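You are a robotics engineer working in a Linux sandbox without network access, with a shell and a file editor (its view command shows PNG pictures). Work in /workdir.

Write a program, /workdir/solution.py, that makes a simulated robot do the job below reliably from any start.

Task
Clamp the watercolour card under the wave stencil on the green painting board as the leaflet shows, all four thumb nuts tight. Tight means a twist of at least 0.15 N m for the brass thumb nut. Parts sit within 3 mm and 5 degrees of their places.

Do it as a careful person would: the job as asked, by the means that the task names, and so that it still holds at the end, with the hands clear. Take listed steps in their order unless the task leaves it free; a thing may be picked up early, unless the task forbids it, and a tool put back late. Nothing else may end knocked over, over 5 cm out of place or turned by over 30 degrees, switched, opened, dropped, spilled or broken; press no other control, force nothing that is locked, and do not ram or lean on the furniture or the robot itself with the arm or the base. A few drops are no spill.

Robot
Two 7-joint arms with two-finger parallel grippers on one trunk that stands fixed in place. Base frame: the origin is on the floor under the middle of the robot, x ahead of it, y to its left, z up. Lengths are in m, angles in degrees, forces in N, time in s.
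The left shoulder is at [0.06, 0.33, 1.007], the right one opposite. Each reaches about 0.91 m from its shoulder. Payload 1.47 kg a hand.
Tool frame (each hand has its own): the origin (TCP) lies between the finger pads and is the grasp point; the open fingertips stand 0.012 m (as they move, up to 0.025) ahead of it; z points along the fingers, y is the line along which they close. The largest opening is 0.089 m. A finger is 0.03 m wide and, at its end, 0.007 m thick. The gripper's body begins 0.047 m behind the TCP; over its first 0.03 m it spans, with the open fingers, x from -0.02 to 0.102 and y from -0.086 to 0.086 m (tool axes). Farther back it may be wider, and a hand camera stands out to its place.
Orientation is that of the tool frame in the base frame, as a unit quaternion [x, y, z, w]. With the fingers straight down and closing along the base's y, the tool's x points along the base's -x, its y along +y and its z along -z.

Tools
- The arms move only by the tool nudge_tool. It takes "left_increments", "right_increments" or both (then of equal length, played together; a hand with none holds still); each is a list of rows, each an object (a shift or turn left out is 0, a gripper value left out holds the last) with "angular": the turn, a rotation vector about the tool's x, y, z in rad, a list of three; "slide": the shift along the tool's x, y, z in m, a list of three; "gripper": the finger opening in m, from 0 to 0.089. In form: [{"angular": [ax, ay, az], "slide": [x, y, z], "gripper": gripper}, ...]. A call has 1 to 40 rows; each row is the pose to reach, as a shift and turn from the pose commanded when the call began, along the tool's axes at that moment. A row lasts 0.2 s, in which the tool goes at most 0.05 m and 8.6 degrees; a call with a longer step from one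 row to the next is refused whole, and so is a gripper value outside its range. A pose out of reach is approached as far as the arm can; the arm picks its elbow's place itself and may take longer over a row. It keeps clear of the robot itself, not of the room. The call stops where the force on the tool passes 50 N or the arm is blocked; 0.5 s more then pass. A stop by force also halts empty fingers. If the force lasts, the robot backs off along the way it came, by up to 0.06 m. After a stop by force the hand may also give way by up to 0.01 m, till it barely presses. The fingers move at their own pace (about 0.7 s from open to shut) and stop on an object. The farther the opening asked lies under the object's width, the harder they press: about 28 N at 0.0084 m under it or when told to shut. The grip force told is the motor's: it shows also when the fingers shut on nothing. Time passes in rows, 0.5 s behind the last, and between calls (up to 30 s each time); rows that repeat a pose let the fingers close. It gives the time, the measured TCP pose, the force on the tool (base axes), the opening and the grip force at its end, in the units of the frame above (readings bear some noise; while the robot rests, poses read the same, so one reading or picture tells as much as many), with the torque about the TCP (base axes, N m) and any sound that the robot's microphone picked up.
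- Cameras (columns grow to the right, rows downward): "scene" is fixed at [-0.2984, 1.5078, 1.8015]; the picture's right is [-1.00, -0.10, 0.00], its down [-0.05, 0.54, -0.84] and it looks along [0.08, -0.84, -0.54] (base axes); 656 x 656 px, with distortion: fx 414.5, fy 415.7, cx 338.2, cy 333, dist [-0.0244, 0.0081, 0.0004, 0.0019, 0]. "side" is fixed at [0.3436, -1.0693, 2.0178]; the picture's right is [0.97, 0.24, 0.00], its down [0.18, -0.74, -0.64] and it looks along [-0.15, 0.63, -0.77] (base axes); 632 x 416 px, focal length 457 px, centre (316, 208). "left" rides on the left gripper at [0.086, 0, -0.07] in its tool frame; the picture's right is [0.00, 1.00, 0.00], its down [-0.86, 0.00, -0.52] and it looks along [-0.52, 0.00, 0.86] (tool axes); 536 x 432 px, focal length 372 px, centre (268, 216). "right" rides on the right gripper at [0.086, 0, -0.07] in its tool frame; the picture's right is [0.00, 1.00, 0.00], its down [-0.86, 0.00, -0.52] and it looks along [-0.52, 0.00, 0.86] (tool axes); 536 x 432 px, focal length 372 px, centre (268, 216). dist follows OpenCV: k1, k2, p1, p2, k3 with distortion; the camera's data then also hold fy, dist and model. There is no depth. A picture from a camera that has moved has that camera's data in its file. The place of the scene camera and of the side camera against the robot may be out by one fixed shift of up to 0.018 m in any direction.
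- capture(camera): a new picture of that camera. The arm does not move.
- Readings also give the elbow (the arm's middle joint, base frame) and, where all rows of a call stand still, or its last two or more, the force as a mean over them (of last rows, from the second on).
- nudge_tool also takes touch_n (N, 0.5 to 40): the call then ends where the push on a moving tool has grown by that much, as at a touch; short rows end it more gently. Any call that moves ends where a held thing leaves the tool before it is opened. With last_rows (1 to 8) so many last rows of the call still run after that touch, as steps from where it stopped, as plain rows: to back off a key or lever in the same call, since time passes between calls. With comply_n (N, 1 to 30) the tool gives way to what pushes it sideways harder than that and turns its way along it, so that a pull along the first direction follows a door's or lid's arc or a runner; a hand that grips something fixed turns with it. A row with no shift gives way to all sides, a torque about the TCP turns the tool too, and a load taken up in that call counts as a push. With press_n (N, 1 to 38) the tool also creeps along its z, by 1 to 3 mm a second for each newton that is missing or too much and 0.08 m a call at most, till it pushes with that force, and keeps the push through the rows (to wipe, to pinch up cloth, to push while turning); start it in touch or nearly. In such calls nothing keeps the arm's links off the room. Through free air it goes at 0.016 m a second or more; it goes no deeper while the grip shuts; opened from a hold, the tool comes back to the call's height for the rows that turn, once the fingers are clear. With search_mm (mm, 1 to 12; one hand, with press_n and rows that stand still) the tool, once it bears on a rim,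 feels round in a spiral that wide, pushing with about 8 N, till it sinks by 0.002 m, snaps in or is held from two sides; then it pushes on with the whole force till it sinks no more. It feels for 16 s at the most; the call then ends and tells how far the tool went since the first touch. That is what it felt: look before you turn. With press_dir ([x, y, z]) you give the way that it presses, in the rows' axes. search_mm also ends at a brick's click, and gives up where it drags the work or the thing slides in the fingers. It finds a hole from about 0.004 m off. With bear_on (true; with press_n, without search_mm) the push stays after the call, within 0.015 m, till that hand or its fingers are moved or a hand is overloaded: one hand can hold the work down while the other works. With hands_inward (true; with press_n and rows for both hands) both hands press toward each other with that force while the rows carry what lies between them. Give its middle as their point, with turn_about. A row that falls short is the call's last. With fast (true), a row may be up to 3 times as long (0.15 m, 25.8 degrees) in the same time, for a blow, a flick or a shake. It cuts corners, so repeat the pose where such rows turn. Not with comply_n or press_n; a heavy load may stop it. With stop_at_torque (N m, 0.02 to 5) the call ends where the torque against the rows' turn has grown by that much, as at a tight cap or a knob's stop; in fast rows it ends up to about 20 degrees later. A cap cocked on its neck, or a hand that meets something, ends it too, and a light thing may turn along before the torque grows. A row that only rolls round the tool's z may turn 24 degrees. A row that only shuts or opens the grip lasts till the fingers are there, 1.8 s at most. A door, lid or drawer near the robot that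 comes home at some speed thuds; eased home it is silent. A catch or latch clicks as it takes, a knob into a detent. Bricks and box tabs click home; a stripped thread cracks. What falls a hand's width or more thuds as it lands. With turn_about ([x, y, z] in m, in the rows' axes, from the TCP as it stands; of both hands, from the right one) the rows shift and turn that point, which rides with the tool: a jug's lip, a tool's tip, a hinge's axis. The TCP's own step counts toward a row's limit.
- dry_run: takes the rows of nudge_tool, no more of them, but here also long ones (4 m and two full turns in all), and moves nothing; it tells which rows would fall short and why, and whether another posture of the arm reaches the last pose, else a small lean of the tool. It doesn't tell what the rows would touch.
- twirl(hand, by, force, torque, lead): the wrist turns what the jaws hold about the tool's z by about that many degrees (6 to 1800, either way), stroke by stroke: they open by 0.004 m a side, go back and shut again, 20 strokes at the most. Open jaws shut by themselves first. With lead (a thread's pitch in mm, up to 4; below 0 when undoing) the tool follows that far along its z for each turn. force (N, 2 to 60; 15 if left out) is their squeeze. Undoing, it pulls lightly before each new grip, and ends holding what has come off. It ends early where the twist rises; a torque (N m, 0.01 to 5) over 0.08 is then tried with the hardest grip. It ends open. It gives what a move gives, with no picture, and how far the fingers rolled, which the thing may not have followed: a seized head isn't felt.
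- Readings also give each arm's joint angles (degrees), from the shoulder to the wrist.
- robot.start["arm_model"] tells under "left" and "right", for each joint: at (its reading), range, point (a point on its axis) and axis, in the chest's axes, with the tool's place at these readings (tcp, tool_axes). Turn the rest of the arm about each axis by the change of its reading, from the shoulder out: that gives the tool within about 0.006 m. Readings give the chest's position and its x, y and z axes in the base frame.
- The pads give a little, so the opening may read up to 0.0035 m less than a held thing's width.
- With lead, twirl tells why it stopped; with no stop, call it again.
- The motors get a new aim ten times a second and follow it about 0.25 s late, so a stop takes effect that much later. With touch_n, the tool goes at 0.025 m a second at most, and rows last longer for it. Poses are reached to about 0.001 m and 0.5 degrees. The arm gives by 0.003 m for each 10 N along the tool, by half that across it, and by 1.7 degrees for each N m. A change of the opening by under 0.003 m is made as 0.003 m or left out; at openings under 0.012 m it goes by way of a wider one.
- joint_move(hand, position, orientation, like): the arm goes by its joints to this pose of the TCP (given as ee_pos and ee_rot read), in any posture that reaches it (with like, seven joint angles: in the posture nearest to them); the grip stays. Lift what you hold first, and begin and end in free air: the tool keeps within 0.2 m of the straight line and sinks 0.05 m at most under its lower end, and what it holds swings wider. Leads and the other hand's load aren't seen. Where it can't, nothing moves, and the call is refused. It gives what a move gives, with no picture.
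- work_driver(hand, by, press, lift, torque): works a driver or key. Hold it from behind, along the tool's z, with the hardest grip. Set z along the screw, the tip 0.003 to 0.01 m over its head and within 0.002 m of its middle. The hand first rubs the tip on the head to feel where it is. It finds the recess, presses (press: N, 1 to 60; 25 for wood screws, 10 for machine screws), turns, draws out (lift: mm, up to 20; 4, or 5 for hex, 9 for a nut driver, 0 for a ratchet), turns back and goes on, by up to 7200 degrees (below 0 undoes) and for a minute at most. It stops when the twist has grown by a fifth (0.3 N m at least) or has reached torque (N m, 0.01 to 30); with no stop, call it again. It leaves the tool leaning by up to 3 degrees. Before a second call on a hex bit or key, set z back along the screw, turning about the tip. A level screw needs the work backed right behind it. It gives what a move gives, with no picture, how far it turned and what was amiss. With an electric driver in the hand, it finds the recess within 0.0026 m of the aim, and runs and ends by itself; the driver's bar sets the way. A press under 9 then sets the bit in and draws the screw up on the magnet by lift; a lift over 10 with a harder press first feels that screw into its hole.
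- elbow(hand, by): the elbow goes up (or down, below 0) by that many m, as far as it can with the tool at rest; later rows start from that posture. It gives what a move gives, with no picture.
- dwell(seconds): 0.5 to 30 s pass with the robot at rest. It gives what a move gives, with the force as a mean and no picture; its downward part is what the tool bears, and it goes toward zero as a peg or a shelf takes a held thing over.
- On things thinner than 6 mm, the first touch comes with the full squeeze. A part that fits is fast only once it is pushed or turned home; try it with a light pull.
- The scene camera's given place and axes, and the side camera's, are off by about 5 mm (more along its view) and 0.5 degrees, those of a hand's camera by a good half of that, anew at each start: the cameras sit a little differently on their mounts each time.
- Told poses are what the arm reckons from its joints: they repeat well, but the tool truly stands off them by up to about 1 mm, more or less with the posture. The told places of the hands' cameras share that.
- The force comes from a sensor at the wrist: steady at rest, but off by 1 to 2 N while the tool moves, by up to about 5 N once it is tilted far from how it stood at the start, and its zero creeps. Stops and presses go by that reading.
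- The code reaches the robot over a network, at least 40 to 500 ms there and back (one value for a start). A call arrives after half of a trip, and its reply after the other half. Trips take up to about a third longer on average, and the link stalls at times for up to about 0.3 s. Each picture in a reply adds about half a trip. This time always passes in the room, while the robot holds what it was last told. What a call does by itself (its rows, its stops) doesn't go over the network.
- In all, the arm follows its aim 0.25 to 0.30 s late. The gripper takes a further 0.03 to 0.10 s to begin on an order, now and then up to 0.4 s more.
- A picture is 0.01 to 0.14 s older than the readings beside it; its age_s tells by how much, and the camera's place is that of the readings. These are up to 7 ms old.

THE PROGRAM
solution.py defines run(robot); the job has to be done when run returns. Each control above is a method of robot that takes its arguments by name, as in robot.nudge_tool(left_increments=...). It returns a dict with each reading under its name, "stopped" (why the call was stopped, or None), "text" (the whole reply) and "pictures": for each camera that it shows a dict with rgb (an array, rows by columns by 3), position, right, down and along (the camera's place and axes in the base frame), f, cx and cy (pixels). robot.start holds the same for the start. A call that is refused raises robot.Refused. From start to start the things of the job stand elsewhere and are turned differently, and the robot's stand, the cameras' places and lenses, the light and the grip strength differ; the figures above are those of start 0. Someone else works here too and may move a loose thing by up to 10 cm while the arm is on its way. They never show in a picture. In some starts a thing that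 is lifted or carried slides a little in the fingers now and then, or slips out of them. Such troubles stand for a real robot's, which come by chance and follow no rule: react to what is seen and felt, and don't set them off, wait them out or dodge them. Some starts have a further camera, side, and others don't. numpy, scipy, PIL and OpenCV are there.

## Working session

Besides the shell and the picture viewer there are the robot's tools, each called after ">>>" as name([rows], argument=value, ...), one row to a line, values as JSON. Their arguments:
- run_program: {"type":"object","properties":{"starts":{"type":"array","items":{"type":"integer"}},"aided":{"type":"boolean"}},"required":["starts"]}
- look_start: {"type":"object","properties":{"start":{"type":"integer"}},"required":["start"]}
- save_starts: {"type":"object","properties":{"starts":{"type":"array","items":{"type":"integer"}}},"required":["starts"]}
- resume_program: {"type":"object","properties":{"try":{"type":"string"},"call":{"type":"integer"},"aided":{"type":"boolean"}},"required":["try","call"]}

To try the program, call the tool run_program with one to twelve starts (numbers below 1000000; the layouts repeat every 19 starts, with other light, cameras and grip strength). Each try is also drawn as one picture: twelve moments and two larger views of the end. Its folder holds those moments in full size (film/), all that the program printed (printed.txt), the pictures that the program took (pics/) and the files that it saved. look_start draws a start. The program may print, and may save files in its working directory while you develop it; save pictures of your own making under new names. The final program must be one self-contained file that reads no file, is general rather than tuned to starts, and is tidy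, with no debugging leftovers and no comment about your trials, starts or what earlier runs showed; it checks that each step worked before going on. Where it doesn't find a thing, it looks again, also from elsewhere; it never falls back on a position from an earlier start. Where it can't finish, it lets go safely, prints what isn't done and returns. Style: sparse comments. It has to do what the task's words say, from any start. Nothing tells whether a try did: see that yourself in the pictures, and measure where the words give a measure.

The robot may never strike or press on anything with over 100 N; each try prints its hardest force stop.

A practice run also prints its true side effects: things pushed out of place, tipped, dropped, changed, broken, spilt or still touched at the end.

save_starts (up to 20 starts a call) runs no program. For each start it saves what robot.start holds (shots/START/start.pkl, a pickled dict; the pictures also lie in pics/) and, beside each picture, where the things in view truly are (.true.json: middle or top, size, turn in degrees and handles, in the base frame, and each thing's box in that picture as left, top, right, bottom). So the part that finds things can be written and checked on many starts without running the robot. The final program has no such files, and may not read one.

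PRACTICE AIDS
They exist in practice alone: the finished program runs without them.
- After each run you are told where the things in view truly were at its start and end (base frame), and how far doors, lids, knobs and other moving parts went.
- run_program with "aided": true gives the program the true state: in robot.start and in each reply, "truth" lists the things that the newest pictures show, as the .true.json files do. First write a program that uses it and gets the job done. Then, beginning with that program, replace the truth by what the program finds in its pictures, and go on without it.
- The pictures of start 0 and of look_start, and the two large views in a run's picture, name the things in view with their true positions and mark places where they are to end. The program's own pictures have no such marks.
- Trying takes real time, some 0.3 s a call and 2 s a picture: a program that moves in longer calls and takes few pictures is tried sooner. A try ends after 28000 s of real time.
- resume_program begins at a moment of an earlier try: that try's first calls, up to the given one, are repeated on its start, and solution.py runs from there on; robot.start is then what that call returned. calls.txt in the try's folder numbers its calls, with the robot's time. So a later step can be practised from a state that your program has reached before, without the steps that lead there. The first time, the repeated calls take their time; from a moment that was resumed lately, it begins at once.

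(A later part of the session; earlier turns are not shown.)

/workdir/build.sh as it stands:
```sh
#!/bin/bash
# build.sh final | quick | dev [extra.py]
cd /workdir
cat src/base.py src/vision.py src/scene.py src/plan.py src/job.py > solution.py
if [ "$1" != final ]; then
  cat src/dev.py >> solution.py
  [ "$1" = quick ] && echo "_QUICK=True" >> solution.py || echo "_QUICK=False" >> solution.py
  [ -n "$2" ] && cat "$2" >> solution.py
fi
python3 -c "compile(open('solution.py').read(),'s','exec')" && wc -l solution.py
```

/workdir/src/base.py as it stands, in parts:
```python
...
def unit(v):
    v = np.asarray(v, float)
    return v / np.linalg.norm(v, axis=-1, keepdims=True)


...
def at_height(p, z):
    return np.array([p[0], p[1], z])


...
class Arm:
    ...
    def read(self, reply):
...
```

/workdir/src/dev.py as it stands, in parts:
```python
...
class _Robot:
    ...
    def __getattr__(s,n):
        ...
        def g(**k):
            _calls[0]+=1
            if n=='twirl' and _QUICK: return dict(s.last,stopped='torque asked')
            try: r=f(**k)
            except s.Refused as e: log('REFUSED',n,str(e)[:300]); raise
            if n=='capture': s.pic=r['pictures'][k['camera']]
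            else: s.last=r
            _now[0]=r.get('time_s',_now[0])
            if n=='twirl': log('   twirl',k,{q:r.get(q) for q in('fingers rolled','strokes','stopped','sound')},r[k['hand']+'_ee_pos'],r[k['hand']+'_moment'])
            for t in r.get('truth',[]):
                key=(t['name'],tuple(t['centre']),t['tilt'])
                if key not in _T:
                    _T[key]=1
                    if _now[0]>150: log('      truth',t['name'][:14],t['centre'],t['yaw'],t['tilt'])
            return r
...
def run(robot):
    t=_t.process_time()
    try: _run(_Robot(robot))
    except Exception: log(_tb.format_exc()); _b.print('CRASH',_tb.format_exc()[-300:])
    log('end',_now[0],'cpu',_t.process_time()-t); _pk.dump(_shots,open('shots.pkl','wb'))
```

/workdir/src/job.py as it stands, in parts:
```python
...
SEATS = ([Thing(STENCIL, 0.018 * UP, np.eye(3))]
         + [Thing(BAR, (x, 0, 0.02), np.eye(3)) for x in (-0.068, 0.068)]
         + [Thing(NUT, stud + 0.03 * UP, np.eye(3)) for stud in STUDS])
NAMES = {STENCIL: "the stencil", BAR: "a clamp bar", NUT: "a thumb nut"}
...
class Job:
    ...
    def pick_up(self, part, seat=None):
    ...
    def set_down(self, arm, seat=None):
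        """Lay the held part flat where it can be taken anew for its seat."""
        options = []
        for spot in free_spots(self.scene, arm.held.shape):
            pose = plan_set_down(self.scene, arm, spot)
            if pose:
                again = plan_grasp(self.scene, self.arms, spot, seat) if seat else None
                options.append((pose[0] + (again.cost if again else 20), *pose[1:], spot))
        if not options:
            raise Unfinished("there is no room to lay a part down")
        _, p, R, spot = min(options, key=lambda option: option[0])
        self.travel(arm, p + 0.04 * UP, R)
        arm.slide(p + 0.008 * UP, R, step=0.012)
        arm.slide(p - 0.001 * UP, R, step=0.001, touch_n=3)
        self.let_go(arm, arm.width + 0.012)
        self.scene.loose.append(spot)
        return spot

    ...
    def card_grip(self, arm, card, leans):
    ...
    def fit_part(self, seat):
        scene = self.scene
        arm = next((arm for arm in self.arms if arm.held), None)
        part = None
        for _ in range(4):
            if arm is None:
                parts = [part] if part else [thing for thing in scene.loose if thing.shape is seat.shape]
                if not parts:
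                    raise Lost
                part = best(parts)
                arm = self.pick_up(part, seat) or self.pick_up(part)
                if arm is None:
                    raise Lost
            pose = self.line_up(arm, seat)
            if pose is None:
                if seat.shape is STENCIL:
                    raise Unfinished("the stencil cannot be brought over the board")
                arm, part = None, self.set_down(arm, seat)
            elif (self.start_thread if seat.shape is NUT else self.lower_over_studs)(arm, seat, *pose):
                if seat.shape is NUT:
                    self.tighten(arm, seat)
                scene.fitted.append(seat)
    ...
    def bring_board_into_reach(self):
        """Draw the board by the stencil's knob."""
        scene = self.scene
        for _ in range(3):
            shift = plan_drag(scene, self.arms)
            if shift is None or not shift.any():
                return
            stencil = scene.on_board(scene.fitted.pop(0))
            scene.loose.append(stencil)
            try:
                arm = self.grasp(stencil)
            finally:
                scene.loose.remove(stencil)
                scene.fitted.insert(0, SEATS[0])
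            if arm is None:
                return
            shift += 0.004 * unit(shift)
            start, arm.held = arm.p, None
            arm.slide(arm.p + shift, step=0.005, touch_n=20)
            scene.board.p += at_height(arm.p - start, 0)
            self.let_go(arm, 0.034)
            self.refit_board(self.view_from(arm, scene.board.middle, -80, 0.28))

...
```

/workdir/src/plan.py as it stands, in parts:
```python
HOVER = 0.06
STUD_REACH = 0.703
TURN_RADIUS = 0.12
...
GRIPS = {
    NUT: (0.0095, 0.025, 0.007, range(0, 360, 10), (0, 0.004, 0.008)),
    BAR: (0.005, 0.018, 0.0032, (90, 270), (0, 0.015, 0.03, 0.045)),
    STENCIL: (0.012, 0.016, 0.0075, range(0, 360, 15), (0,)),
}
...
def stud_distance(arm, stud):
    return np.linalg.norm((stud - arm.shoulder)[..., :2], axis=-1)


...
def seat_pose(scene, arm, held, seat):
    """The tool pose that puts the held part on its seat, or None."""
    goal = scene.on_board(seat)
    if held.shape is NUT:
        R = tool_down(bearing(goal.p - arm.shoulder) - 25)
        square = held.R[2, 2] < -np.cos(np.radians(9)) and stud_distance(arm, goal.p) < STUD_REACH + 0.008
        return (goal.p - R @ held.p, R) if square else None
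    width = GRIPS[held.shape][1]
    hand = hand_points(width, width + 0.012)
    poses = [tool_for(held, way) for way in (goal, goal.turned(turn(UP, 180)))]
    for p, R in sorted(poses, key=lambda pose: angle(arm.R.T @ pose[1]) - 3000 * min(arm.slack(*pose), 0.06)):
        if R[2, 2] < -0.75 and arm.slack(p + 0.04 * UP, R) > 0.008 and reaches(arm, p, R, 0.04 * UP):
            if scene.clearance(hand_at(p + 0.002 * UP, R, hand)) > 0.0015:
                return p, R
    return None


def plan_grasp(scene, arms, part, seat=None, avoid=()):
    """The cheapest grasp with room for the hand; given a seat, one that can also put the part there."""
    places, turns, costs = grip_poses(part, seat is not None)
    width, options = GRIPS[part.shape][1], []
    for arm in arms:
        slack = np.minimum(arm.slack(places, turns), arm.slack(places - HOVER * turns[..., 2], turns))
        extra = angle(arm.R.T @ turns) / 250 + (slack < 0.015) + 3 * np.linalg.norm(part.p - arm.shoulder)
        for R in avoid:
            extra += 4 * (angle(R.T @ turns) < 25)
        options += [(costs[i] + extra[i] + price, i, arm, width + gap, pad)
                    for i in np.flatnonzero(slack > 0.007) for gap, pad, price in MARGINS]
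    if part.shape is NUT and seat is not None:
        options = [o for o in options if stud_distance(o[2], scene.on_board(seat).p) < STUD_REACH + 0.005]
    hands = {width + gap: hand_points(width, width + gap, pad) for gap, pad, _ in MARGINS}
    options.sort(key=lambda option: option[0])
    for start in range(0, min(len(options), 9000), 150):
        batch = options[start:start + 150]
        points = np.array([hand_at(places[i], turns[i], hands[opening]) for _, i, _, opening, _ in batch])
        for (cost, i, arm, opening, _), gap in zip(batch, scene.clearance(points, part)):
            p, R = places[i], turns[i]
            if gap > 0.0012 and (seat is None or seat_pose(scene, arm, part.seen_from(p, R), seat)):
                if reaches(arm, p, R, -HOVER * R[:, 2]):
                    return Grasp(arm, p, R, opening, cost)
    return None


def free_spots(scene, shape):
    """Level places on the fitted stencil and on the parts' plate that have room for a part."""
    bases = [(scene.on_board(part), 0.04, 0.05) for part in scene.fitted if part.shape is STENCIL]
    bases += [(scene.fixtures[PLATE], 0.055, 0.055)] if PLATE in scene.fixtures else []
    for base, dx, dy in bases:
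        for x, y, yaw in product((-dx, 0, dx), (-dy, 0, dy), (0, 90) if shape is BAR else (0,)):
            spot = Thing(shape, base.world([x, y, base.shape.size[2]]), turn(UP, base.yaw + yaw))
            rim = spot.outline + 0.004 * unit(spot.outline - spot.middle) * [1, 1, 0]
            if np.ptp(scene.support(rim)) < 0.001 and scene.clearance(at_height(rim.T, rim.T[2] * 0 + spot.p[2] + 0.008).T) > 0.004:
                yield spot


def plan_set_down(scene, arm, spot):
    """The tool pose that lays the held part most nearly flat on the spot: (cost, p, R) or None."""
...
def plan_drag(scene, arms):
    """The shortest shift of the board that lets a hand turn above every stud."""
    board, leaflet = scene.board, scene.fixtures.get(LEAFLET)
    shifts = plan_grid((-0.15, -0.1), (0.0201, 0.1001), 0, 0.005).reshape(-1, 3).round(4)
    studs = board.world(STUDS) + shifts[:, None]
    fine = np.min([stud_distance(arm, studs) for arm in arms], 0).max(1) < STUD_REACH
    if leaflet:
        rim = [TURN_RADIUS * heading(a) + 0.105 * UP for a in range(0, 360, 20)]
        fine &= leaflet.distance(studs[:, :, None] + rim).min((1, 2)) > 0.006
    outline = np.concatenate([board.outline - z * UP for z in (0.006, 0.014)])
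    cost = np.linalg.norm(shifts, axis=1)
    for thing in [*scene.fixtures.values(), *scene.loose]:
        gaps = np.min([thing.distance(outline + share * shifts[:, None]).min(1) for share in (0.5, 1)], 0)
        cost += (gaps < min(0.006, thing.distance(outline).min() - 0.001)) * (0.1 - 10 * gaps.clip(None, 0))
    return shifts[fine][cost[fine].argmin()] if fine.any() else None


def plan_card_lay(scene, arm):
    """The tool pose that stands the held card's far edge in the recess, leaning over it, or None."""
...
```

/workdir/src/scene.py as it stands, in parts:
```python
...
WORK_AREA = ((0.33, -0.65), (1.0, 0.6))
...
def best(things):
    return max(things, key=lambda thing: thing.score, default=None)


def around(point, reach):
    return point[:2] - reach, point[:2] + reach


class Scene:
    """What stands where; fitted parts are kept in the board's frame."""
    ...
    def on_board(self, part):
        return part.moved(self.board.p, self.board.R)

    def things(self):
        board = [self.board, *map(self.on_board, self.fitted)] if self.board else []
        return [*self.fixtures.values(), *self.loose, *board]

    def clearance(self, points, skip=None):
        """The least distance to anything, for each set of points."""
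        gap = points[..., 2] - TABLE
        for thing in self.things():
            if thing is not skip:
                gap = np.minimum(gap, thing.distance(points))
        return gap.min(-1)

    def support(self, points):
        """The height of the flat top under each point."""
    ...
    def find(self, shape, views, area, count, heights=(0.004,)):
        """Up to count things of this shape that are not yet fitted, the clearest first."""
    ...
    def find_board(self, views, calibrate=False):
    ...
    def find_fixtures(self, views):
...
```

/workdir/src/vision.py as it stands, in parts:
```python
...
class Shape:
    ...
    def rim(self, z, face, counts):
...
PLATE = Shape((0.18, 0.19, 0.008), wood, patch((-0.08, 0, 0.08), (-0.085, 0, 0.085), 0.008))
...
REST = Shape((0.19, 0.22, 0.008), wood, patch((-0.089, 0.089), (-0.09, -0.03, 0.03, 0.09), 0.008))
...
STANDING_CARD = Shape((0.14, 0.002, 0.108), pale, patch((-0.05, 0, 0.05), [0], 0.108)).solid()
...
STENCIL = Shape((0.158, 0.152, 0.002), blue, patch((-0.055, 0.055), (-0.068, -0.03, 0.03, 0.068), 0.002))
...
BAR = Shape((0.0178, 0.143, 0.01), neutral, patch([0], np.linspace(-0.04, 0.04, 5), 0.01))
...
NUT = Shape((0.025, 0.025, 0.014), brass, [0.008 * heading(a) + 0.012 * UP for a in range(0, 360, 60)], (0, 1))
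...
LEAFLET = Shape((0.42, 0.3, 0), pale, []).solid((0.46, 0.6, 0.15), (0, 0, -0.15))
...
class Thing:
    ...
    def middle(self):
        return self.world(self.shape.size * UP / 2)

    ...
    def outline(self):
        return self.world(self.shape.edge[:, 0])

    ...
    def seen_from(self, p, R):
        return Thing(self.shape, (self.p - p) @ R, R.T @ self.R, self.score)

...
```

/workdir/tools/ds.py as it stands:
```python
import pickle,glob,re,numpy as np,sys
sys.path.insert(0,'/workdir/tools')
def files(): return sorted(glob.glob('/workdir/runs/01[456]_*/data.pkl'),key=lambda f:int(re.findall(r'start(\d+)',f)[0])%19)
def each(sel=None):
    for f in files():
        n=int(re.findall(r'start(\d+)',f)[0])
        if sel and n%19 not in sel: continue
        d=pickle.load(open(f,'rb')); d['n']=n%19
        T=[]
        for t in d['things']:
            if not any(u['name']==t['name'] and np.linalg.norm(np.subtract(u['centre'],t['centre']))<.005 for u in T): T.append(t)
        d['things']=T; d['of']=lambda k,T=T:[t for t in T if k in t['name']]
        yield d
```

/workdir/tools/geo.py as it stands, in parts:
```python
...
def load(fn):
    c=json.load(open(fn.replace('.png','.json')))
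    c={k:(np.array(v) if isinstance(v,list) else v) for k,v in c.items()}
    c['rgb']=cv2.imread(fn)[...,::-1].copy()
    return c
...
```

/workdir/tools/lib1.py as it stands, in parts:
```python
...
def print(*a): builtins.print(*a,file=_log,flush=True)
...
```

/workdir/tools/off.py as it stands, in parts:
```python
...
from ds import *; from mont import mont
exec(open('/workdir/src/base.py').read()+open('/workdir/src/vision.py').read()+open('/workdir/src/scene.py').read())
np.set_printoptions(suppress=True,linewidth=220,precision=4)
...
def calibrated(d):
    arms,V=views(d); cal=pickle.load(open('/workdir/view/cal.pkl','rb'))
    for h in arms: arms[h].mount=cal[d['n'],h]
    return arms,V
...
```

```bash
cd /workdir && python3 - <<'EOF'
s=open('src/plan.py').read()
s=s.replace('''            rim = spot.outline + 0.004 * unit(spot.outline - spot.middle) * [1, 1, 0]
            if np.ptp(scene.support(rim)) < 0.001 and scene.clearance(at_height(rim.T, rim.T[2] * 0 + spot.p[2] + 0.008).T) > 0.004:
                yield spot''','''            top = spot.outline[spot.outline[:, 2] > spot.p[2] + 0.009]
            if np.ptp(scene.support(top)) < 0.001 and scene.clearance(top) > 0.006:
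                yield spot''')
open('src/plan.py','w').write(s)
s=open('tools/off.py').read()
s=s.replace("+open('/workdir/src/scene.py').read())","+open('/workdir/src/scene.py').read()+open('/workdir/src/plan.py').read()+open('/workdir/src/job.py').read())")
open('tools/off.py','w').write(s)
EOF
cd tools && cat > t12.py <<'EOF'
from off import *
import os
cv2.setNumThreads(1)
class FR: pass
def fmt(g,part): 
    if g is None: return 'None'
    h=part.seen_from(g.p,g.R); return f"{g.arm.hand[0]} c{g.cost:.1f} t{np.degrees(np.arccos(min(1,-g.R[2,2]))):.0f} o{g.opening*1e3:.0f} x{h.middle[0]*1e3:.0f} z{h.middle[2]*1e3:.0f}"
SH={k:globals()[k] for k in 'BOARD PLATE REST STANDING_CARD LEAFLET STENCIL BAR NUT'.split()}
for d in each([k for k in range(19) if k%2==int(sys.argv[1])]):
    f=f"/tmp/scene{d['n']}.pkl"
    if not os.path.exists(f):
        arms,V=calibrated(d); S=[v for v in V if v.tag=='survey']; H=[v for v in V if v.tag in('nut','bar')]
        sc=Scene(); sc.find_board(S); sc.find_fixtures(S)
        for sh,n in((STENCIL,1),(BAR,2),(NUT,4)): sc.loose+=sc.find(sh,S,WORK_AREA,n)
        for p in sc.loose:
            if p.shape is NUT and p.score<.5:
                g=sc.find(NUT,p.views+H,around(p.middle,.03),1)[0]; p.p,p.R=g.p,g.R
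        pickle.dump([([k for k in SH if SH[k] is t.shape][0],t.p,t.R,t.score) for t in sc.things()],open(f,'wb'))
    sc=Scene()
    for k,p,R,s in pickle.load(open(f,'rb')):
        t=Thing(SH[k],p,R,s)
        if k=='BOARD': sc.board=t
        elif t.shape in GRIPS: sc.loose.append(t)
        else: sc.fixtures[t.shape]=t
    r=FR(); r.start=pickle.load(open(f"/workdir/shots/{d['n']}/start.pkl",'rb')); J=Job(r); J.scene=sc; arms=J.arms; L=arms[1]; t0=time.time()
    card=sc.fixtures.pop(STANDING_CARD); p,R=J.card_grip(L,card,(0,1.5,3,10,15,20))
    L.held=Thing(STANDING_CARD,[0,0,.116],np.diag([1.,-1,-1])); lay=plan_card_lay(sc,L); L.held=None
    o=f"{d['n']:2d} card lean {np.degrees(np.arccos(-R[2,2])):.0f} lay {len(lay)} {lay and round(lay[0][0],1)}"
    for seat in SEATS:
        if seat is SEATS[1]:
            s=plan_drag(sc,arms); o+=f" drag {None if s is None else (s[:2]*1e3).round()}"
            if s is not None and s.any():
                st=sc.on_board(sc.fitted.pop()); sc.loose.append(st); o+=' '+fmt(plan_grasp(sc,arms,st),st); sc.loose.remove(st); sc.fitted.append(SEATS[0]); sc.board.p+=s+.004*unit(s)
        part=best([t for t in sc.loose if t.shape is seat.shape]); g=plan_grasp(sc,arms,part,seat); tag=f"{NAMES[seat.shape].split()[-1]}{part.tilt:.0f}"
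        if g is None:
            g=plan_grasp(sc,arms,part); o+=f"\n     {tag} STAGE {fmt(g,part)}"; sc.loose.remove(part)
            if g:
                a=g.arm; a.held=part.seen_from(g.p,g.R); a.width=GRIPS[part.shape][1]; opts=[]; t1=time.time()
                for spot in free_spots(sc,part.shape):
                    pose=plan_set_down(sc,a,spot)
                    if pose: ag=plan_grasp(sc,arms,spot,seat); opts.append((pose[0]+(ag.cost if ag else 20),pose[0],fmt(ag,spot),spot.p[2]))
                o+=f" -> {len(opts)} "+(('%.1f %.1f %s z%.3f'%min(opts)) if opts else '')+f' {time.time()-t1:.0f}s'; a.held=None
        else:
            sc.loose.remove(part); o+=f" | {tag} {fmt(g,part)}" if g.cost>3.2 else ' .'
        sc.fitted.append(seat)
    print(o,f'[{time.time()-t0:.0f}s]',flush=True)
EOF
export OMP_NUM_THREADS=1 OPENBLAS_NUM_THREADS=1; python3 t12.py 0 > /tmp/a0 2>&1 & python3 t12.py 1 > /tmp/a1 2>&1; wait; cat /tmp/a0 /tmp/a1
```

```text
 0 card lean 0 lay 4 11.0 . drag [ 0. -5.] l c2.1 t0 o34 x0 z29 . . . .
     nut40 STAGE r c6.1 t10 o43 x1 z23 -> 15 3.5 1.5 l c2.0 t0 o43 x0 z21 z0.760 1s
     nut43 STAGE r c5.6 t13 o43 x3 z23 -> 14 3.6 1.8 r c1.8 t0 o43 x0 z21 z0.748 2s [6s]
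 2 card lean 0 lay 4 11.0 . drag [0. 0.] . . .
     nut0 STAGE r c7.7 t20 o43 x9 z23 -> 16 1.8 0.1 r c1.7 t0 o43 x0 z21 z0.748 3s . . [5s]
 4 card lean 0 lay 5 10.9 . drag [0. 0.] . . . . . . [1s]
 6 card lean 0 lay 4 11.0 . drag [0. 0.] . | bar23 r c11.4 t23 o26 x-30 z28 . .
     nut0 STAGE r c2.0 t0 o43 x0 z21 -> 11 1.9 0.0 l c1.8 t0 o43 x0 z21 z0.760 1s
     nut0 STAGE r c4.3 t10 o43 x0 z23 -> 14 1.7 0.0 r c1.7 t0 o43 x0 z21 z0.748 2s [5s]
 8 card lean 0 lay 4 12.0 . drag [0. 0.] . . . | nut16 r c4.3 t16 o43 x0 z23 .
     nut0 STAGE r c4.3 t10 o43 x0 z23 -> 11 1.7 0.1 r c1.7 t0 o43 x0 z21 z0.748 2s [3s]
10 card lean 0 lay 4 11.0 . drag [-10.  -5.] l c2.0 t0 o34 x0 z29 . . . . .
     nut0 STAGE r c8.1 t20 o43 x5 z25 -> 14 1.7 0.1 r c1.7 t0 o43 x0 z21 z0.748 2s [3s]
12 card lean 0 lay 4 11.0 . drag [-5.  0.] l c2.1 t0 o34 x0 z29 | bar10 r c3.5 t10 o36 x0 z24 . . .
     nut0 STAGE r c1.8 t0 o43 x0 z21 -> 12 2.0 0.0 l c2.0 t0 o43 x0 z21 z0.760 1s . [2s]
14 card lean 0 lay 4 11.0 . drag [0. 0.] . . . .
     nut0 STAGE r c1.9 t0 o43 x0 z21 -> 10 2.1 0.1 l c2.0 t0 o43 x0 z21 z0.760 1s
     nut45 STAGE r c6.9 t5 o43 x-2 z24 -> 14 3.3 1.6 r c1.7 t0 o43 x0 z21 z0.748 2s [5s]
16 card lean 0 lay 4 11.8 . drag [0. 0.] . . . . . . [2s]
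18 card lean 0 lay 4 11.0 . drag [-5.  0.] r c2.1 t0 o34 x0 z29 . . . .
     nut0 STAGE r c1.8 t0 o43 x0 z21 -> 14 2.1 0.0 l c2.1 t0 o43 x0 z21 z0.760 1s | nut40 r c12.9 t40 o43 x-4 z27 [3s]
 1 card lean 0 lay 4 10.7 . drag [0. 0.] . . | nut0 r c4.0 t0 o43 x-4 z21 . .
     nut44 STAGE r c5.0 t14 o43 x-1 z23 -> 14 3.3 1.5 r c1.7 t0 o43 x0 z21 z0.748 2s [4s]
 3 card lean 0 lay 4 11.3 . drag [-35.   5.] l c2.1 t0 o34 x0 z29 | bar0 r c5.1 t10 o36 x-44 z33 | bar6 r c3.3 t6 o36 x-0 z24
     nut0 STAGE r c2.2 t0 o43 x0 z21 -> 10 2.1 0.0 l c2.0 t0 o43 x0 z21 z0.760 1s
     nut0 STAGE r c1.7 t0 o43 x0 z21 -> 10 2.1 0.0 l c2.0 t0 o43 x0 z21 z0.760 1s
     nut0 STAGE r c4.3 t10 o43 x0 z23 -> 15 2.1 0.1 l c2.0 t0 o43 x0 z21 z0.760 1s | nut17 r c5.2 t17 o43 x0 z25 [5s]
 5 card lean 3 lay 4 11.0 . drag [-75.  15.] r c2.3 t0 o34 x0 z29 | bar0 r c8.0 t10 o26 x-44 z33 . . .
     nut0 STAGE r c1.9 t0 o43 x0 z21 -> 11 2.1 0.0 l c2.0 t0 o43 x0 z21 z0.760 1s . [3s]
 7 card lean 10 lay 1 14.1 . drag [-70. -30.] r c2.2 t0 o34 x0 z29 . . . .
     nut13 STAGE r c9.7 t18 o37 x9 z25 -> 15 2.0 0.1 r c1.9 t0 o43 x0 z21 z0.760 2s
     nut48 STAGE r c6.3 t18 o43 x1 z23 -> 14 3.4 1.5 r c1.9 t0 o43 x0 z21 z0.760 2s [6s]
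 9 card lean 0 lay 7 10.8 . drag [0. 0.] . . . .
     nut0 STAGE r c4.3 t10 o43 x0 z23 -> 15 1.7 0.0 r c1.7 t0 o43 x0 z21 z0.748 2s
     nut48 STAGE r c5.5 t18 o43 x-1 z23 -> 14 3.2 1.5 r c1.7 t0 o43 x0 z21 z0.748 2s [6s]
11 card lean 0 lay 4 11.0 . drag [0. 0.] . .
     nut0 STAGE r c4.3 t10 o43 x0 z23 -> 12 1.9 0.0 l c1.9 t0 o43 x0 z21 z0.760 1s .
     nut0 STAGE r c2.3 t0 o43 x0 z21 -> 9 1.9 0.0 l c1.9 t0 o43 x0 z21 z0.760 1s | nut0 l c3.3 t0 o43 x0 z21 [4s]
13 card lean 0 lay 4 10.8 . drag [0. 0.] . . . | nut0 r c3.5 t0 o43 x-4 z21 . . [1s]
15 card lean 0 lay 4 11.0 . drag [-10.  -5.] l c2.2 t0 o34 x0 z29 | bar0 r c5.6 t0 o26 x0 z22 . . .
     nut0 STAGE r c2.0 t0 o43 x0 z21 -> 13 2.0 0.0 l c2.0 t0 o43 x0 z21 z0.760 1s
     nut52 STAGE r c7.0 t12 o43 x2 z24 -> 14 3.3 1.6 r c1.7 t0 o43 x0 z21 z0.748 2s [5s]
17 card lean 0 lay 4 11.0 . drag [-20.  10.] l c2.1 t0 o34 x0 z29 . | bar28 l c11.5 t28 o30 x-30 z28 . | nut0 r c3.3 t0 o43 x0 z21 .
     nut0 STAGE r c2.0 t0 o43 x0 z21 -> 12 1.9 0.0 l c1.9 t0 o43 x0 z21 z0.760 1s [3s]
```

```bash
cd /workdir && python3 - <<'EOF'
s=open('src/plan.py').read()
s=s.replace("STUD_REACH = 0.703","STUD_REACH = 0.71")
s=s.replace("stud_distance(arm, goal.p) < STUD_REACH + 0.008","stud_distance(arm, goal.p) < STUD_REACH + 0.003")
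s=s.replace("scene.on_board(seat).p) < STUD_REACH + 0.005]","scene.on_board(seat).p) < STUD_REACH]")
s=s.replace('''    fine = np.min([stud_distance(arm, studs) for arm in arms], 0).max(1) < STUD_REACH
''','''    spare = np.where(shifts.any(1), 0.008, 0)
    fine = np.min([stud_distance(arm, studs) for arm in arms], 0).max(1) < STUD_REACH - 0.002 - spare
''')
s=s.replace(".min((1, 2)) > 0.006",".min((1, 2)) > 0.004 + spare")
s=s.replace('''def free_spots(''','''def choose_part(scene, arms, parts, seat):
    """The handiest part, and its seat unless it is better laid flat and taken anew first."""
    options = []
    for part, (goal, price) in product(parts, ((seat, 0), (None, 4))):
        plan = plan_grasp(scene, arms, part, goal)
        if plan:
            options.append((plan.cost + price + 30 * max(0, 0.5 - part.score), part, goal))
    return min(options, key=lambda option: option[0])[1:] if options else (None, None)


def free_spots(''')
open('src/plan.py','w').write(s)
s=open('src/job.py').read()
s=s.replace('''                if not parts:
                    raise Lost
                part = best(parts)
                arm = self.pick_up(part, seat) or self.pick_up(part)
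                if arm is None:
                    raise Lost
''','''                part, goal = choose_part(scene, self.arms, parts, seat)
                arm = part and (self.pick_up(part, goal) or self.pick_up(part))
                if arm is None:
                    raise Lost
''')
s=s.replace('''        self.scene.loose.append(spot)
''','''        spot.score = 0.5
        self.scene.loose.append(spot)
''')
s=s.replace("            shift += 0.004 * unit(shift)\n","")
open('src/job.py','w').write(s)
EOF
./build.sh quick
```

```text
1493 solution.py
```

>>> run_program(starts=[13,7], aided=true)

```text
start 13: the program ran to its end; ended at 97 s after 37 calls; force stops 0; side effects: none; picture: runs/017_start13/film.png
truly, at the start (base frame, m): green painting board middle [0.531, -0.005, 0.759], turned -76.0 degrees; stiff watercolour card middle [0.694, 0.225, 0.806], turned -180.0 degrees; wave stencil middle [0.572, 0.225, 0.767], turned -90.0 degrees; clamp bar middle [0.592, -0.177, 0.753], turned -61.0 degrees; clamp bar middle [0.481, -0.252, 0.751], turned 84.0 degrees; brass thumb nut middle [0.641, -0.333, 0.755], turned 69.0 degrees; brass thumb nut middle [0.558, -0.375, 0.747], turned 169.0 degrees; brass thumb nut middle [0.633, -0.384, 0.747], turned -121.0 degrees; brass thumb nut middle [0.714, -0.301, 0.747], turned 102.0 degrees; clamp board middle [0.6, -0.265, 0.744], turned -90.0 degrees; stencil rest middle [0.6, 0.225, 0.754], turned -90.0 degrees
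truly, at the end (base frame, m): green painting board middle [0.531, -0.005, 0.759], turned -76.0 degrees; stiff watercolour card middle [0.694, 0.225, 0.806], turned -180.0 degrees; wave stencil middle [0.572, 0.225, 0.767], turned -90.0 degrees; clamp bar middle [0.592, -0.177, 0.753], turned -61.0 degrees; clamp bar middle [0.481, -0.252, 0.751], turned 84.0 degrees; brass thumb nut middle [0.641, -0.333, 0.755], turned 69.0 degrees; brass thumb nut middle [0.558, -0.375, 0.747], turned 169.0 degrees; brass thumb nut middle [0.633, -0.384, 0.747], turned -121.0 degrees; brass thumb nut middle [0.714, -0.301, 0.747], turned 102.0 degrees; stencil rest middle [0.6, 0.225, 0.754], turned -90.0 degrees; painting board leaflet middle [0.905, 0.087, 0.873], turned -97.0 degrees; large blue pan middle [0.697, -0.482, 0.748], turned -88.0 degrees; teal t-shirt middle [1.008, 0.504, 0.77], its own corners (two of the hem, then the upper outer ends) [[1.043, 0.492, 0.741], [1.034, 0.434, 0.742], [1.053, 0.472, 0.763], [0.974, 0.504, 0.742]], the middle of its top edge [0.975, 0.44, 0.743], 21% lying open; large red pan middle [0.697, -0.542, 0.748], turned -94.0 degrees
CRASH ^^^^^^^^^^^^^^^^^^^^^^^^^^
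                                           like=q.tolist()))
                                           ^^^^^^^^^^^^^^^^
  File "solution.py", line 1481, in g
    key=(t['name'],tuple(t['centre']),t['tilt'])
                                      ~^^^^^^^^
KeyError: 'tilt'

start 7: the program ran to its end; ended at 102 s after 38 calls; force stops 0; side effects: none; picture: runs/017_start7/film.png
truly, at the start (base frame, m): green painting board middle [0.684, -0.023, 0.759], turned 152.0 degrees; stiff watercolour card middle [0.794, 0.225, 0.806], turned -180.0 degrees; wave stencil middle [0.672, 0.225, 0.767], turned -90.0 degrees; clamp bar middle [0.757, -0.327, 0.753], turned 2.0 degrees; clamp bar middle [0.582, -0.367, 0.745], turned -180.0 degrees; brass thumb nut middle [0.657, -0.379, 0.751], turned -63.0 degrees; brass thumb nut middle [0.709, -0.293, 0.755], turned 163.0 degrees; brass thumb nut middle [0.586, -0.255, 0.747], turned -125.0 degrees; brass thumb nut middle [0.807, -0.207, 0.749], turned -24.0 degrees; clamp board middle [0.705, -0.281, 0.744], turned -88.0 degrees; large blue pan middle [0.797, -0.482, 0.748], turned -88.0 degrees
truly, at the end (base frame, m): green painting board middle [0.684, -0.023, 0.759], turned 152.0 degrees; stiff watercolour card middle [0.794, 0.225, 0.806], turned -180.0 degrees; wave stencil middle [0.672, 0.225, 0.767], turned -90.0 degrees; clamp bar middle [0.757, -0.327, 0.753], turned 2.0 degrees; clamp bar middle [0.582, -0.367, 0.745], turned -180.0 degrees; brass thumb nut middle [0.657, -0.379, 0.751], turned -63.0 degrees; brass thumb nut middle [0.709, -0.293, 0.755], turned 163.0 degrees; brass thumb nut middle [0.586, -0.255, 0.747], turned -125.0 degrees; brass thumb nut middle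 [0.807, -0.207, 0.749], turned -24.0 degrees; stencil rest middle [0.7, 0.225, 0.754], turned -90.0 degrees; painting board leaflet middle [0.996, -0.126, 0.873], turned -88.0 degrees; teal t-shirt middle [1.108, 0.504, 0.77], its own corners (two of the hem, then the upper outer ends) [[1.143, 0.492, 0.741], [1.134, 0.434, 0.742], [1.153, 0.472, 0.763], [1.074, 0.504, 0.742]], the middle of its top edge [1.075, 0.44, 0.743], 21% lying open
CRASH ^^^^^^^^^^^^^^^^^^^^^^^^^^
                                           like=q.tolist()))
                                           ^^^^^^^^^^^^^^^^
  File "solution.py", line 1481, in g
    key=(t['name'],tuple(t['centre']),t['tilt'])
                                      ~^^^^^^^^
KeyError: 'tilt'
```

```bash
cd /workdir && python3 - <<'EOF'
s=open('src/dev.py').read()
s=s.replace("            for t in r.get('truth',[]):\n","            for t in r.get('truth',[]):\n                if 'tilt' not in t: continue\n")
s=s.replace("_tb.format_exc()[-300:]","_tb.format_exc()[-120:]")
open('src/dev.py','w').write(s)
EOF
./build.sh quick; cut -c1-200 runs/017_start13/log.txt | head -30
```

```text
1494 solution.py
0#0 > calibrate ()
67#36  = take_stock <LEAFLET [812.1 102.  740. ] y-97.5 t63.0 s0.00>
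      <REST [601.9 226.5 740. ] y-89.8 t0.0 s0.52>
      <PLATE [ 601.3 -265.1  740. ] y90.1 t0.0 s0.70>
      <STANDING_CARD [692.3 226.5 752. ] y-89.3 t2.4 s0.51>
      <STENCIL [572.5 226.2 756.4] y90.2 t0.2 s0.76>
      <BAR [ 593.6 -177.1  747.1] y119.2 t1.9 s0.65>
      <BAR [ 482.3 -252.4  745.7] y83.3 t5.0 s0.58>
      <NUT [ 715.4 -301.1  740. ] y0.0 t0.0 s0.70>
      <NUT [ 634.  -384.7  740. ] y0.0 t0.0 s0.68>
      <NUT [ 559.2 -375.7  740. ] y0.0 t0.0 s0.67>
      <NUT [ 642.5 -333.   748. ] y0.0 t0.0 s0.64>
      <BOARD [532.1  -3.5 740. ] y104.6 t0.0 s0.89>
67#36 > take_card ()
97#37   ! swing KeyError 'tilt' line 1481
97#37  ! take_card KeyError 'tilt' line 1481
Traceback (most recent call last):
  File "solution.py", line 1490, in run
    try: _run(_Robot(robot))
         ~~~~^^^^^^^^^^^^^^^
  File "solution.py", line 1409, in run
    job.work()
    ~~~~~~~~^^
  File "solution.py", line 1392, in work
    self.step(self.fit_card)
    ~~~~~~~~~^^^^^^^^^^^^^^^
  File "solution.py", line 1385, in step
    return action(*arguments)
  File "solution.py", line 1242, in fit_card
    arm = self.take_card()
```

>>> run_program(starts=[13,7], aided=true)

```text
start 13: the program ran to its end; ended at 617 s after 286 calls; force stops 0; side effects: none; picture: runs/018_start13/film.png
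truly, at the start (base frame, m): green painting board middle [0.531, -0.005, 0.759], turned -76.0 degrees; stiff watercolour card middle [0.694, 0.225, 0.806], turned -180.0 degrees; wave stencil middle [0.572, 0.225, 0.767], turned -90.0 degrees; clamp bar middle [0.592, -0.177, 0.753], turned -61.0 degrees; clamp bar middle [0.481, -0.252, 0.751], turned 84.0 degrees; brass thumb nut middle [0.641, -0.333, 0.755], turned 69.0 degrees; brass thumb nut middle [0.558, -0.375, 0.747], turned 169.0 degrees; brass thumb nut middle [0.633, -0.384, 0.747], turned -121.0 degrees; brass thumb nut middle [0.714, -0.301, 0.747], turned 102.0 degrees; clamp board middle [0.6, -0.265, 0.744], turned -90.0 degrees; stencil rest middle [0.6, 0.225, 0.754], turned -90.0 degrees
truly, at the end (base frame, m): green painting board middle [0.519, -0.022, 0.759], turned -72.0 degrees; stiff watercolour card middle [0.52, -0.022, 0.757], turned -73.0 degrees; wave stencil middle [0.519, -0.022, 0.769], turned -72.0 degrees; clamp bar middle [0.499, 0.043, 0.765], turned -72.0 degrees; clamp bar middle [0.539, -0.086, 0.765], turned 108.0 degrees; brass thumb nut middle [0.589, -0.071, 0.782], turned -41.0 degrees; brass thumb nut middle [0.49, -0.102, 0.782], turned 144.0 degrees; brass thumb nut middle [0.548, 0.059, 0.782], turned -100.0 degrees; brass thumb nut middle [0.449, 0.027, 0.782], turned 10.0 degrees; large blue pan middle [0.697, -0.482, 0.748], turned -88.0 degrees; large red pan middle [0.697, -0.542, 0.748], turned -94.0 degrees
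solution.py:356: RuntimeWarning: invalid value encountered in arccos
  return np.degrees(np.arccos(min(self.R[2, 2], 1)))
Stopped: a part could not be found or fitted. Not fitted: .

start 7: the program ran to its end; ended at 164 s after 68 calls; force stops 0; side effects: none; picture: runs/018_start7/film.png
truly, at the start (base frame, m): green painting board middle [0.684, -0.023, 0.759], turned 152.0 degrees; stiff watercolour card middle [0.794, 0.225, 0.806], turned -180.0 degrees; wave stencil middle [0.672, 0.225, 0.767], turned -90.0 degrees; clamp bar middle [0.757, -0.327, 0.753], turned 2.0 degrees; clamp bar middle [0.582, -0.367, 0.745], turned -180.0 degrees; brass thumb nut middle [0.657, -0.379, 0.751], turned -63.0 degrees; brass thumb nut middle [0.709, -0.293, 0.755], turned 163.0 degrees; brass thumb nut middle [0.586, -0.255, 0.747], turned -125.0 degrees; brass thumb nut middle [0.807, -0.207, 0.749], turned -24.0 degrees; clamp board middle [0.705, -0.281, 0.744], turned -88.0 degrees; large blue pan middle [0.797, -0.482, 0.748], turned -88.0 degrees
truly, at the end (base frame, m): green painting board middle [0.684, -0.023, 0.759], turned 152.0 degrees; stiff watercolour card middle [0.61, 0.047, 0.765], turned -24.0 degrees; wave stencil middle [0.65, 0.224, 0.767], turned -90.0 degrees; clamp bar middle [0.757, -0.327, 0.753], turned 2.0 degrees; clamp bar middle [0.582, -0.367, 0.745], turned -180.0 degrees; brass thumb nut middle [0.657, -0.379, 0.751], turned -63.0 degrees; brass thumb nut middle [0.709, -0.293, 0.755], turned 163.0 degrees; brass thumb nut middle [0.586, -0.255, 0.747], turned -125.0 degrees; brass thumb nut middle [0.807, -0.207, 0.749], turned -24.0 degrees
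Stopped: the card cannot be laid on the board. Not fitted: the card, the stencil, a clamp bar, a clamp bar, a thumb nut, a thumb nut, a thumb nut, a thumb nut.
```

```bash
cd /workdir && tail -n +15 runs/018_start13/log.txt | cut -c1-190 | grep -v "truth \(large\|paint\|clamp board\|stencil rest\)" | head -120
```

```text
105#40  = rows ['touch_n'] left [691.8 226.2 868.2] R(y90 t0) F[0.1 0.2 0.3] w39.6 J3 1 J7 -80  
110#43 > lay_card (left)
114#45  = refit_board <BOARD [532.1  -3.4 740. ] y104.6 t0.0 s0.82>
122#48  = rows ['touch_n'] left [522.7  35.8 825.7] R(y15 t55) F[ 0.2 -0.2  1.6] w2.4 J3 0 J7 129 stopped in row 6 (left hand): the force on the tool changed by as much 
134#55  = refit_board <BOARD [532.3  -3.6 740. ] y104.6 t0.0 s0.88>
134#55 = see_card <CARD [-4.2 -0.7 17.6] y0.4 t1.4 s0.85>
134#55 > fit_part (<STENCIL [ 0.  0. 18.] y0.0 t0.0 s0.00>)
134#55  = plan_grasp G(left [572.9 226.2 786. ] R(y45 t0) o0.034 c1.7)
134#55  = plan_grasp G(left [572.9 226.2 786. ] R(y45 t0) o0.034 c1.7)
134#55  > pick_up (<STENCIL [572.8 226.4 756. ] y90.1 t0.4 s0.77> <STENCIL [ 0.  0. 18.] y0.0 t0.0 s0.00>)
134#55   = plan_grasp G(left [572.9 226.2 786. ] R(y45 t0) o0.034 c1.7)
137#58   = refit_part <STENCIL [573.1 226.1 756.1] y90.1 t0.0 s0.84> 0.84
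137#58   = plan_grasp G(left [573.1 226.1 786.1] R(y45 t0) o0.034 c1.7)
146#60   = rows ['touch_n'] left [573.6 225.8 785.7] R(y45 t0) F[0.4 0.2 0.4] w34.0 J3 2 J7 -123  
148#61   = note_hold True <STENCIL [ 0.2 -0.  29.8] y135.4 t180.0 s0.84> w15.6
149#63   = refit_held <STENCIL [ 0.  -0.3 30.8] y135.5 t179.4 s0.66> pitch -0.6
      truth wave stencil [0.531, -0.005, 0.804] -75.0 0
      truth wave stencil [0.531, -0.006, 0.805] -75.0 0
151#65   = refit_held <STENCIL [ 1.3 -1.5 33. ] y135.2 t179.4 s0.65> pitch -0.6
      truth wave stencil [0.53, -0.004, 0.793] -76.0 0
      truth wave stencil [0.531, -0.004, 0.792] -76.0 1
154#67  = line_up ([531.5  -2.  791. ] R(y60 t1)) left [532.   -2.4 814.2] R(y60 t1) F[ 0.4  0.1 -0.3] w15.6 J3 2 J7 -83  
154#67  > lower_over_studs (left <STENCIL [ 0.  0. 18.] y0.0 t0.0 s0.00> [531.5  -2.  791. ] R(y60 t1))
      truth wave stencil [0.531, -0.004, 0.77] -76.0 1
160#68   = rows ['touch_n'] left [531.7  -2.4 792.4] R(y60 t1) F[ 0.6 -0.1  0.6] w15.6 J3 2 J7 -83 stopped in row 26 (left hand): the force on the tool changed by as muc 
167#72   = refit_board <BOARD [532.3  -3.4 740. ] y104.6 t0.0 s0.80>
167#72  = check_seated True
167#72 > fit_part (<BAR [-68.   0.  20.] y0.0 t0.0 s0.00>)
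167#72  = plan_grasp G(right [ 593.4 -176.2  776.3] R(y-151 t2) o0.036 c3.0)
167#72  = plan_grasp G(right [ 593.4 -176.2  776.3] R(y-151 t2) o0.036 c3.0)
167#72  = plan_grasp G(right [ 480.5 -250.8  772.9] R(y174 t5) o0.036 c1.7)
167#72  = plan_grasp G(right [ 480.5 -250.8  772.9] R(y174 t5) o0.036 c1.7)
167#72  > pick_up (<BAR [ 482.4 -252.3  745.7] y83.3 t5.1 s0.58> <BAR [-68.   0.  20.] y0.0 t0.0 s0.00>)
167#72   = plan_grasp G(right [ 480.5 -250.8  772.9] R(y174 t5) o0.036 c1.7)
176#76   = refit_part <BAR [ 482.3 -252.5  745.3] y83.4 t4.9 s0.65> 0.77
176#76   = plan_grasp G(right [ 480.4 -251.3  772.5] R(y174 t5) o0.036 c1.6)
185#78   = rows ['touch_n'] right [ 480.9 -251.6  772.6] R(y174 t5) F[ 0.2  0.2 -0.2] w36.0 J3 -1 J7 25  
186#79   = note_hold True <BAR [-0.7 -0.  27.5] y-90.0 t179.8 s0.65> w18.0
      truth clamp bar [0.48, -0.252, 0.8] 84.0 5
188#81   = refit_held <BAR [-0.5  0.1 27.4] y-89.9 t179.8 s0.70> pitch -0.2
      truth clamp bar [0.548, -0.069, 0.8] 105.0 1
190#83   = refit_held <BAR [-0.1  0.5 28.7] y-89.9 t179.2 s0.75> pitch -0.8
190#83   = refit_board <BOARD [532.3  -5.  740. ] y104.4 t0.0 s0.60>
      truth clamp bar [0.548, -0.072, 0.787] 104.0 1
      truth clamp bar [0.547, -0.07, 0.786] 105.0 1
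193#85  = line_up ([549.7 -70.3 788.7] R(y-165 t1)) right [549.6 -69.9 809.7] R(y-165 t1) F[ 0.1  0.1 -1. ] w18.0 J3 1 J7 13  
193#85  > lower_over_studs (right <BAR [-68.   0.  20.] y0.0 t0.0 s0.00> [549.7 -70.3 788.7] R(y-165 t1))
      truth wave stencil [0.531, -0.005, 0.772] -76.0 1
      truth clamp bar [0.548, -0.07, 0.767] 104.0 1
198#86   = rows ['touch_n'] right [550.  -69.8 791. ] R(y-165 t1) F[ 0.  -0.1  0.7] w18.0 J3 1 J7 13 stopped in row 23 (right hand): the force on the tool changed by as mu 
      truth green painting [0.53, -0.008, 0.759] -77.0 0
      truth stiff watercol [0.53, -0.008, 0.757] -77.0 180
      truth wave stencil [0.529, -0.008, 0.769] -77.0 0
      truth clamp bar [0.544, -0.074, 0.765] 103.0 0
215#87   = rows ['press_n', 'search_mm', 'press_dir'] right [545.9 -73.9 787.6] R(y-167 t1) F[0.5 1.1 3.7] w18.0 J3 1 J7 14  
219#90   = refit_board <BOARD [530.7  -8.5 740. ] y102.8 t0.0 s0.77>
219#90  = check_seated True
219#90 > fit_part (<BAR [68.  0. 20.] y0.0 t0.0 s0.00>)
219#90  = plan_grasp G(right [ 593.4 -176.2  776.3] R(y-151 t2) o0.036 c2.9)
219#90  = plan_grasp G(right [ 593.4 -176.2  776.3] R(y-151 t2) o0.036 c2.9)
219#90  > pick_up (<BAR [ 593.6 -177.2  747.1] y119.1 t2.0 s0.65> <BAR [68.  0. 20.] y0.0 t0.0 s0.00>)
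219#90   = plan_grasp G(right [ 593.4 -176.2  776.3] R(y-151 t2) o0.036 c2.9)
223#93   = refit_part <BAR [ 593.5 -177.2  747.1] y119.2 t2.3 s0.67> 0.75
223#93   = plan_grasp G(right [ 593.1 -176.1  776.4] R(y-151 t2) o0.036 c2.9)
234#95   = rows ['touch_n'] right [ 593.5 -175.9  776.7] R(y-151 t2) F[ 0.   0.  -0.3] w36.0 J3 0 J7 -10  
      truth clamp bar [0.592, -0.177, 0.753] -61.0 1
236#96   = note_hold True <BAR [-0.1 -0.  29. ] y-90.0 t180.0 s0.67> w18.0
      truth clamp bar [0.592, -0.178, 0.803] -61.0 1
238#98   = refit_held <BAR [-0.   0.1 28.1] y-89.9 t179.4 s0.62> pitch -0.6
      truth clamp bar [0.515, 0.058, 0.801] -77.0 1
      truth clamp bar [0.514, 0.059, 0.801] -77.0 1
240#100   = refit_held <BAR [-0.5 -0.5 27.8] y-90.0 t179.5 s0.76> pitch -0.5
240#100   = refit_board <BOARD [530.5  -8.4 740. ] y102.8 t0.0 s0.59>
      truth clamp bar [0.514, 0.057, 0.787] -77.0 1
      truth clamp bar [0.514, 0.057, 0.786] -77.0 1
242#102  = line_up ([516.3  57.6 787.8] R(y-167 t0)) right [515.9  57.4 808.6] R(y-167 t1) F[ 0.   0.2 -1.2] w18.0 J3 2 J7 28  
242#102  > lower_over_studs (right <BAR [68.  0. 20.] y0.0 t0.0 s0.00> [516.3  57.6 787.8] R(y-167 t0))
      truth clamp bar [0.515, 0.058, 0.765] -77.0 1
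248#103   = rows ['touch_n'] right [516.8  58.2 788.2] R(y-167 t0) F[ 0.2  0.1 -0.2] w18.0 J3 1 J7 28 stopped in row 24 (right hand): the force on the tool changed by as mu 
      truth clamp bar [0.515, 0.058, 0.765] -77.0 0
250#106   = refit_board <BOARD [530.3  -8.5 740. ] y102.8 t0.0 s0.74>
250#106  = check_seated True
250#106 > fit_part (<NUT [-68. -52.  30.] y0.0 t0.0 s0.00>)
250#106  = plan_grasp G(right [ 719.4 -301.2  768. ] R(y180 t0) o0.043 c2.9)
250#106  = plan_grasp G(right [ 719.4 -301.2  768. ] R(y180 t0) o0.043 c2.9)
250#106  = plan_grasp G(right [ 634.  -384.6  768. ] R(y-110 t0) o0.043 c2.1)
250#106  = plan_grasp G(right [ 634.  -384.6  768. ] R(y-110 t0) o0.043 c2.1)
250#106  = plan_grasp G(right [ 559.2 -375.6  768. ] R(y-90 t0) o0.043 c2.0)
250#106  = plan_grasp G(right [ 559.2 -375.6  768. ] R(y-90 t0) o0.043 c2.0)
250#106  = plan_grasp G(right [ 642.5 -333.   776. ] R(y-170 t0) o0.043 c1.9)
250#106  = plan_grasp G(right [ 642.5 -333.   776. ] R(y-170 t0) o0.043 c1.9)
250#106  > pick_up (<NUT [ 642.5 -333.   748. ] y0.0 t0.0 s0.64> <NUT [-68. -52.  30.] y0.0 t0.0 s0.00>)
250#106   = plan_grasp G(right [ 642.5 -333.   776. ] R(y-170 t0) o0.043 c1.9)
257#109   = refit_part <NUT [ 643.1 -333.   748. ] y0.0 t0.0 s0.65> 0.65
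257#109   = plan_grasp G(right [ 643.1 -333.   776. ] R(y-170 t0) o0.043 c1.9)
263#111   = rows ['touch_n'] right [ 643.  -333.7  775.7] R(y-170 t0) F[-0.1  0.1 -0.4] w43.2 J3 -0 J7 -10  
      truth brass thumb nu [0.641, -0.334, 0.755] 69.0 2
265#112   = note_hold True <NUT [ 0.3 -0.  27.9] y90.0 t179.8 s0.65> w26.0
      truth brass thumb nu [0.641, -0.334, 0.805] 69.0 2
266#114   = refit_held <NUT [ 0.6  0.  28.3] y90.0 t177.8 s0.58> pitch -2.2
      truth brass thumb nu [0.597, -0.063, 0.803] -119.0 1
270#116   = refit_held <NUT [ 0.2 -0.2 27.8] y90.0 t177.9 s0.55> pitch -2.1
270#116   = refit_board <BOARD [530.5  -8.5 740. ] y102.7 t0.0 s0.65>
      truth brass thumb nu [0.596, -0.063, 0.789] -119.0 1
      truth brass thumb nu [0.596, -0.063, 0.788] -119.0 2
273#118  = line_up ([596.4 -63.2 797.8] R(y1 t0)) right [596.2 -63.3 809.1] R(y2 t0) F[ 0.2  0.1 -0.8] w26.0 J3 0 J7 -156  
273#118  > start_thread (right <NUT [-68. -52.  30.] y0.0 t0.0 s0.00> [596.4 -63.2 797.8] R(y1 t0))
      truth stiff watercol [0.53, -0.009, 0.757] -77.0 180
      truth clamp bar [0.544, -0.075, 0.765] 103.0 0
      truth brass thumb nu [0.596, -0.063, 0.783] -117.0 0
275#119   = rows ['touch_n'] right [595.8 -63.3 803.2] R(y1 t0) F[-0.3  0.  -0.8] w25.6 J3 -0 J7 -155 stopped in row 7 (right hand): the force on the tool changed by as muc 
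      truth green painting [0.53, -0.009, 0.759] -77.0 0
      truth wave stencil [0.529, -0.009, 0.769] -77.0 0
      truth brass thumb nu [0.595, -0.063, 0.783] -115.0 0
281#120   = rows ['press_n', 'search_mm', 'press_dir'] right [595.8 -63.4 802. ] R(y0 t0) F[-0.5 -0.3 -0.1] w25.2 J3 -0 J7 -153 stopped in row 5 (right hand): it sank and bears again, or is 
      truth brass thumb nu [0.595, -0.063, 0.782] -46.0 0
289#121   = rows ['press_n', 'turn_about'] right [595.9 -63.2 800.9] R(y64 t0) F[-0.2 -0.3  2.3] w24.8 J3 -47 J7 119  
291#122   = rows ['touch_n'] right [595.9 -63.2 800.9] R(y64 t0) F[ 0.2 -0.1 -0.7] w24.8 J3 -47 J7 119 stopped in row 5 (right hand): the force on the tool changed by as muc 
294#125  > tighten (right <NUT [-68. -52.  30.] y0.0 t0.0 s0.00>)
297#129   = refit_board <BOARD [530.5  -9.2 740. ] y102.7 t0.0 s0.64>
```

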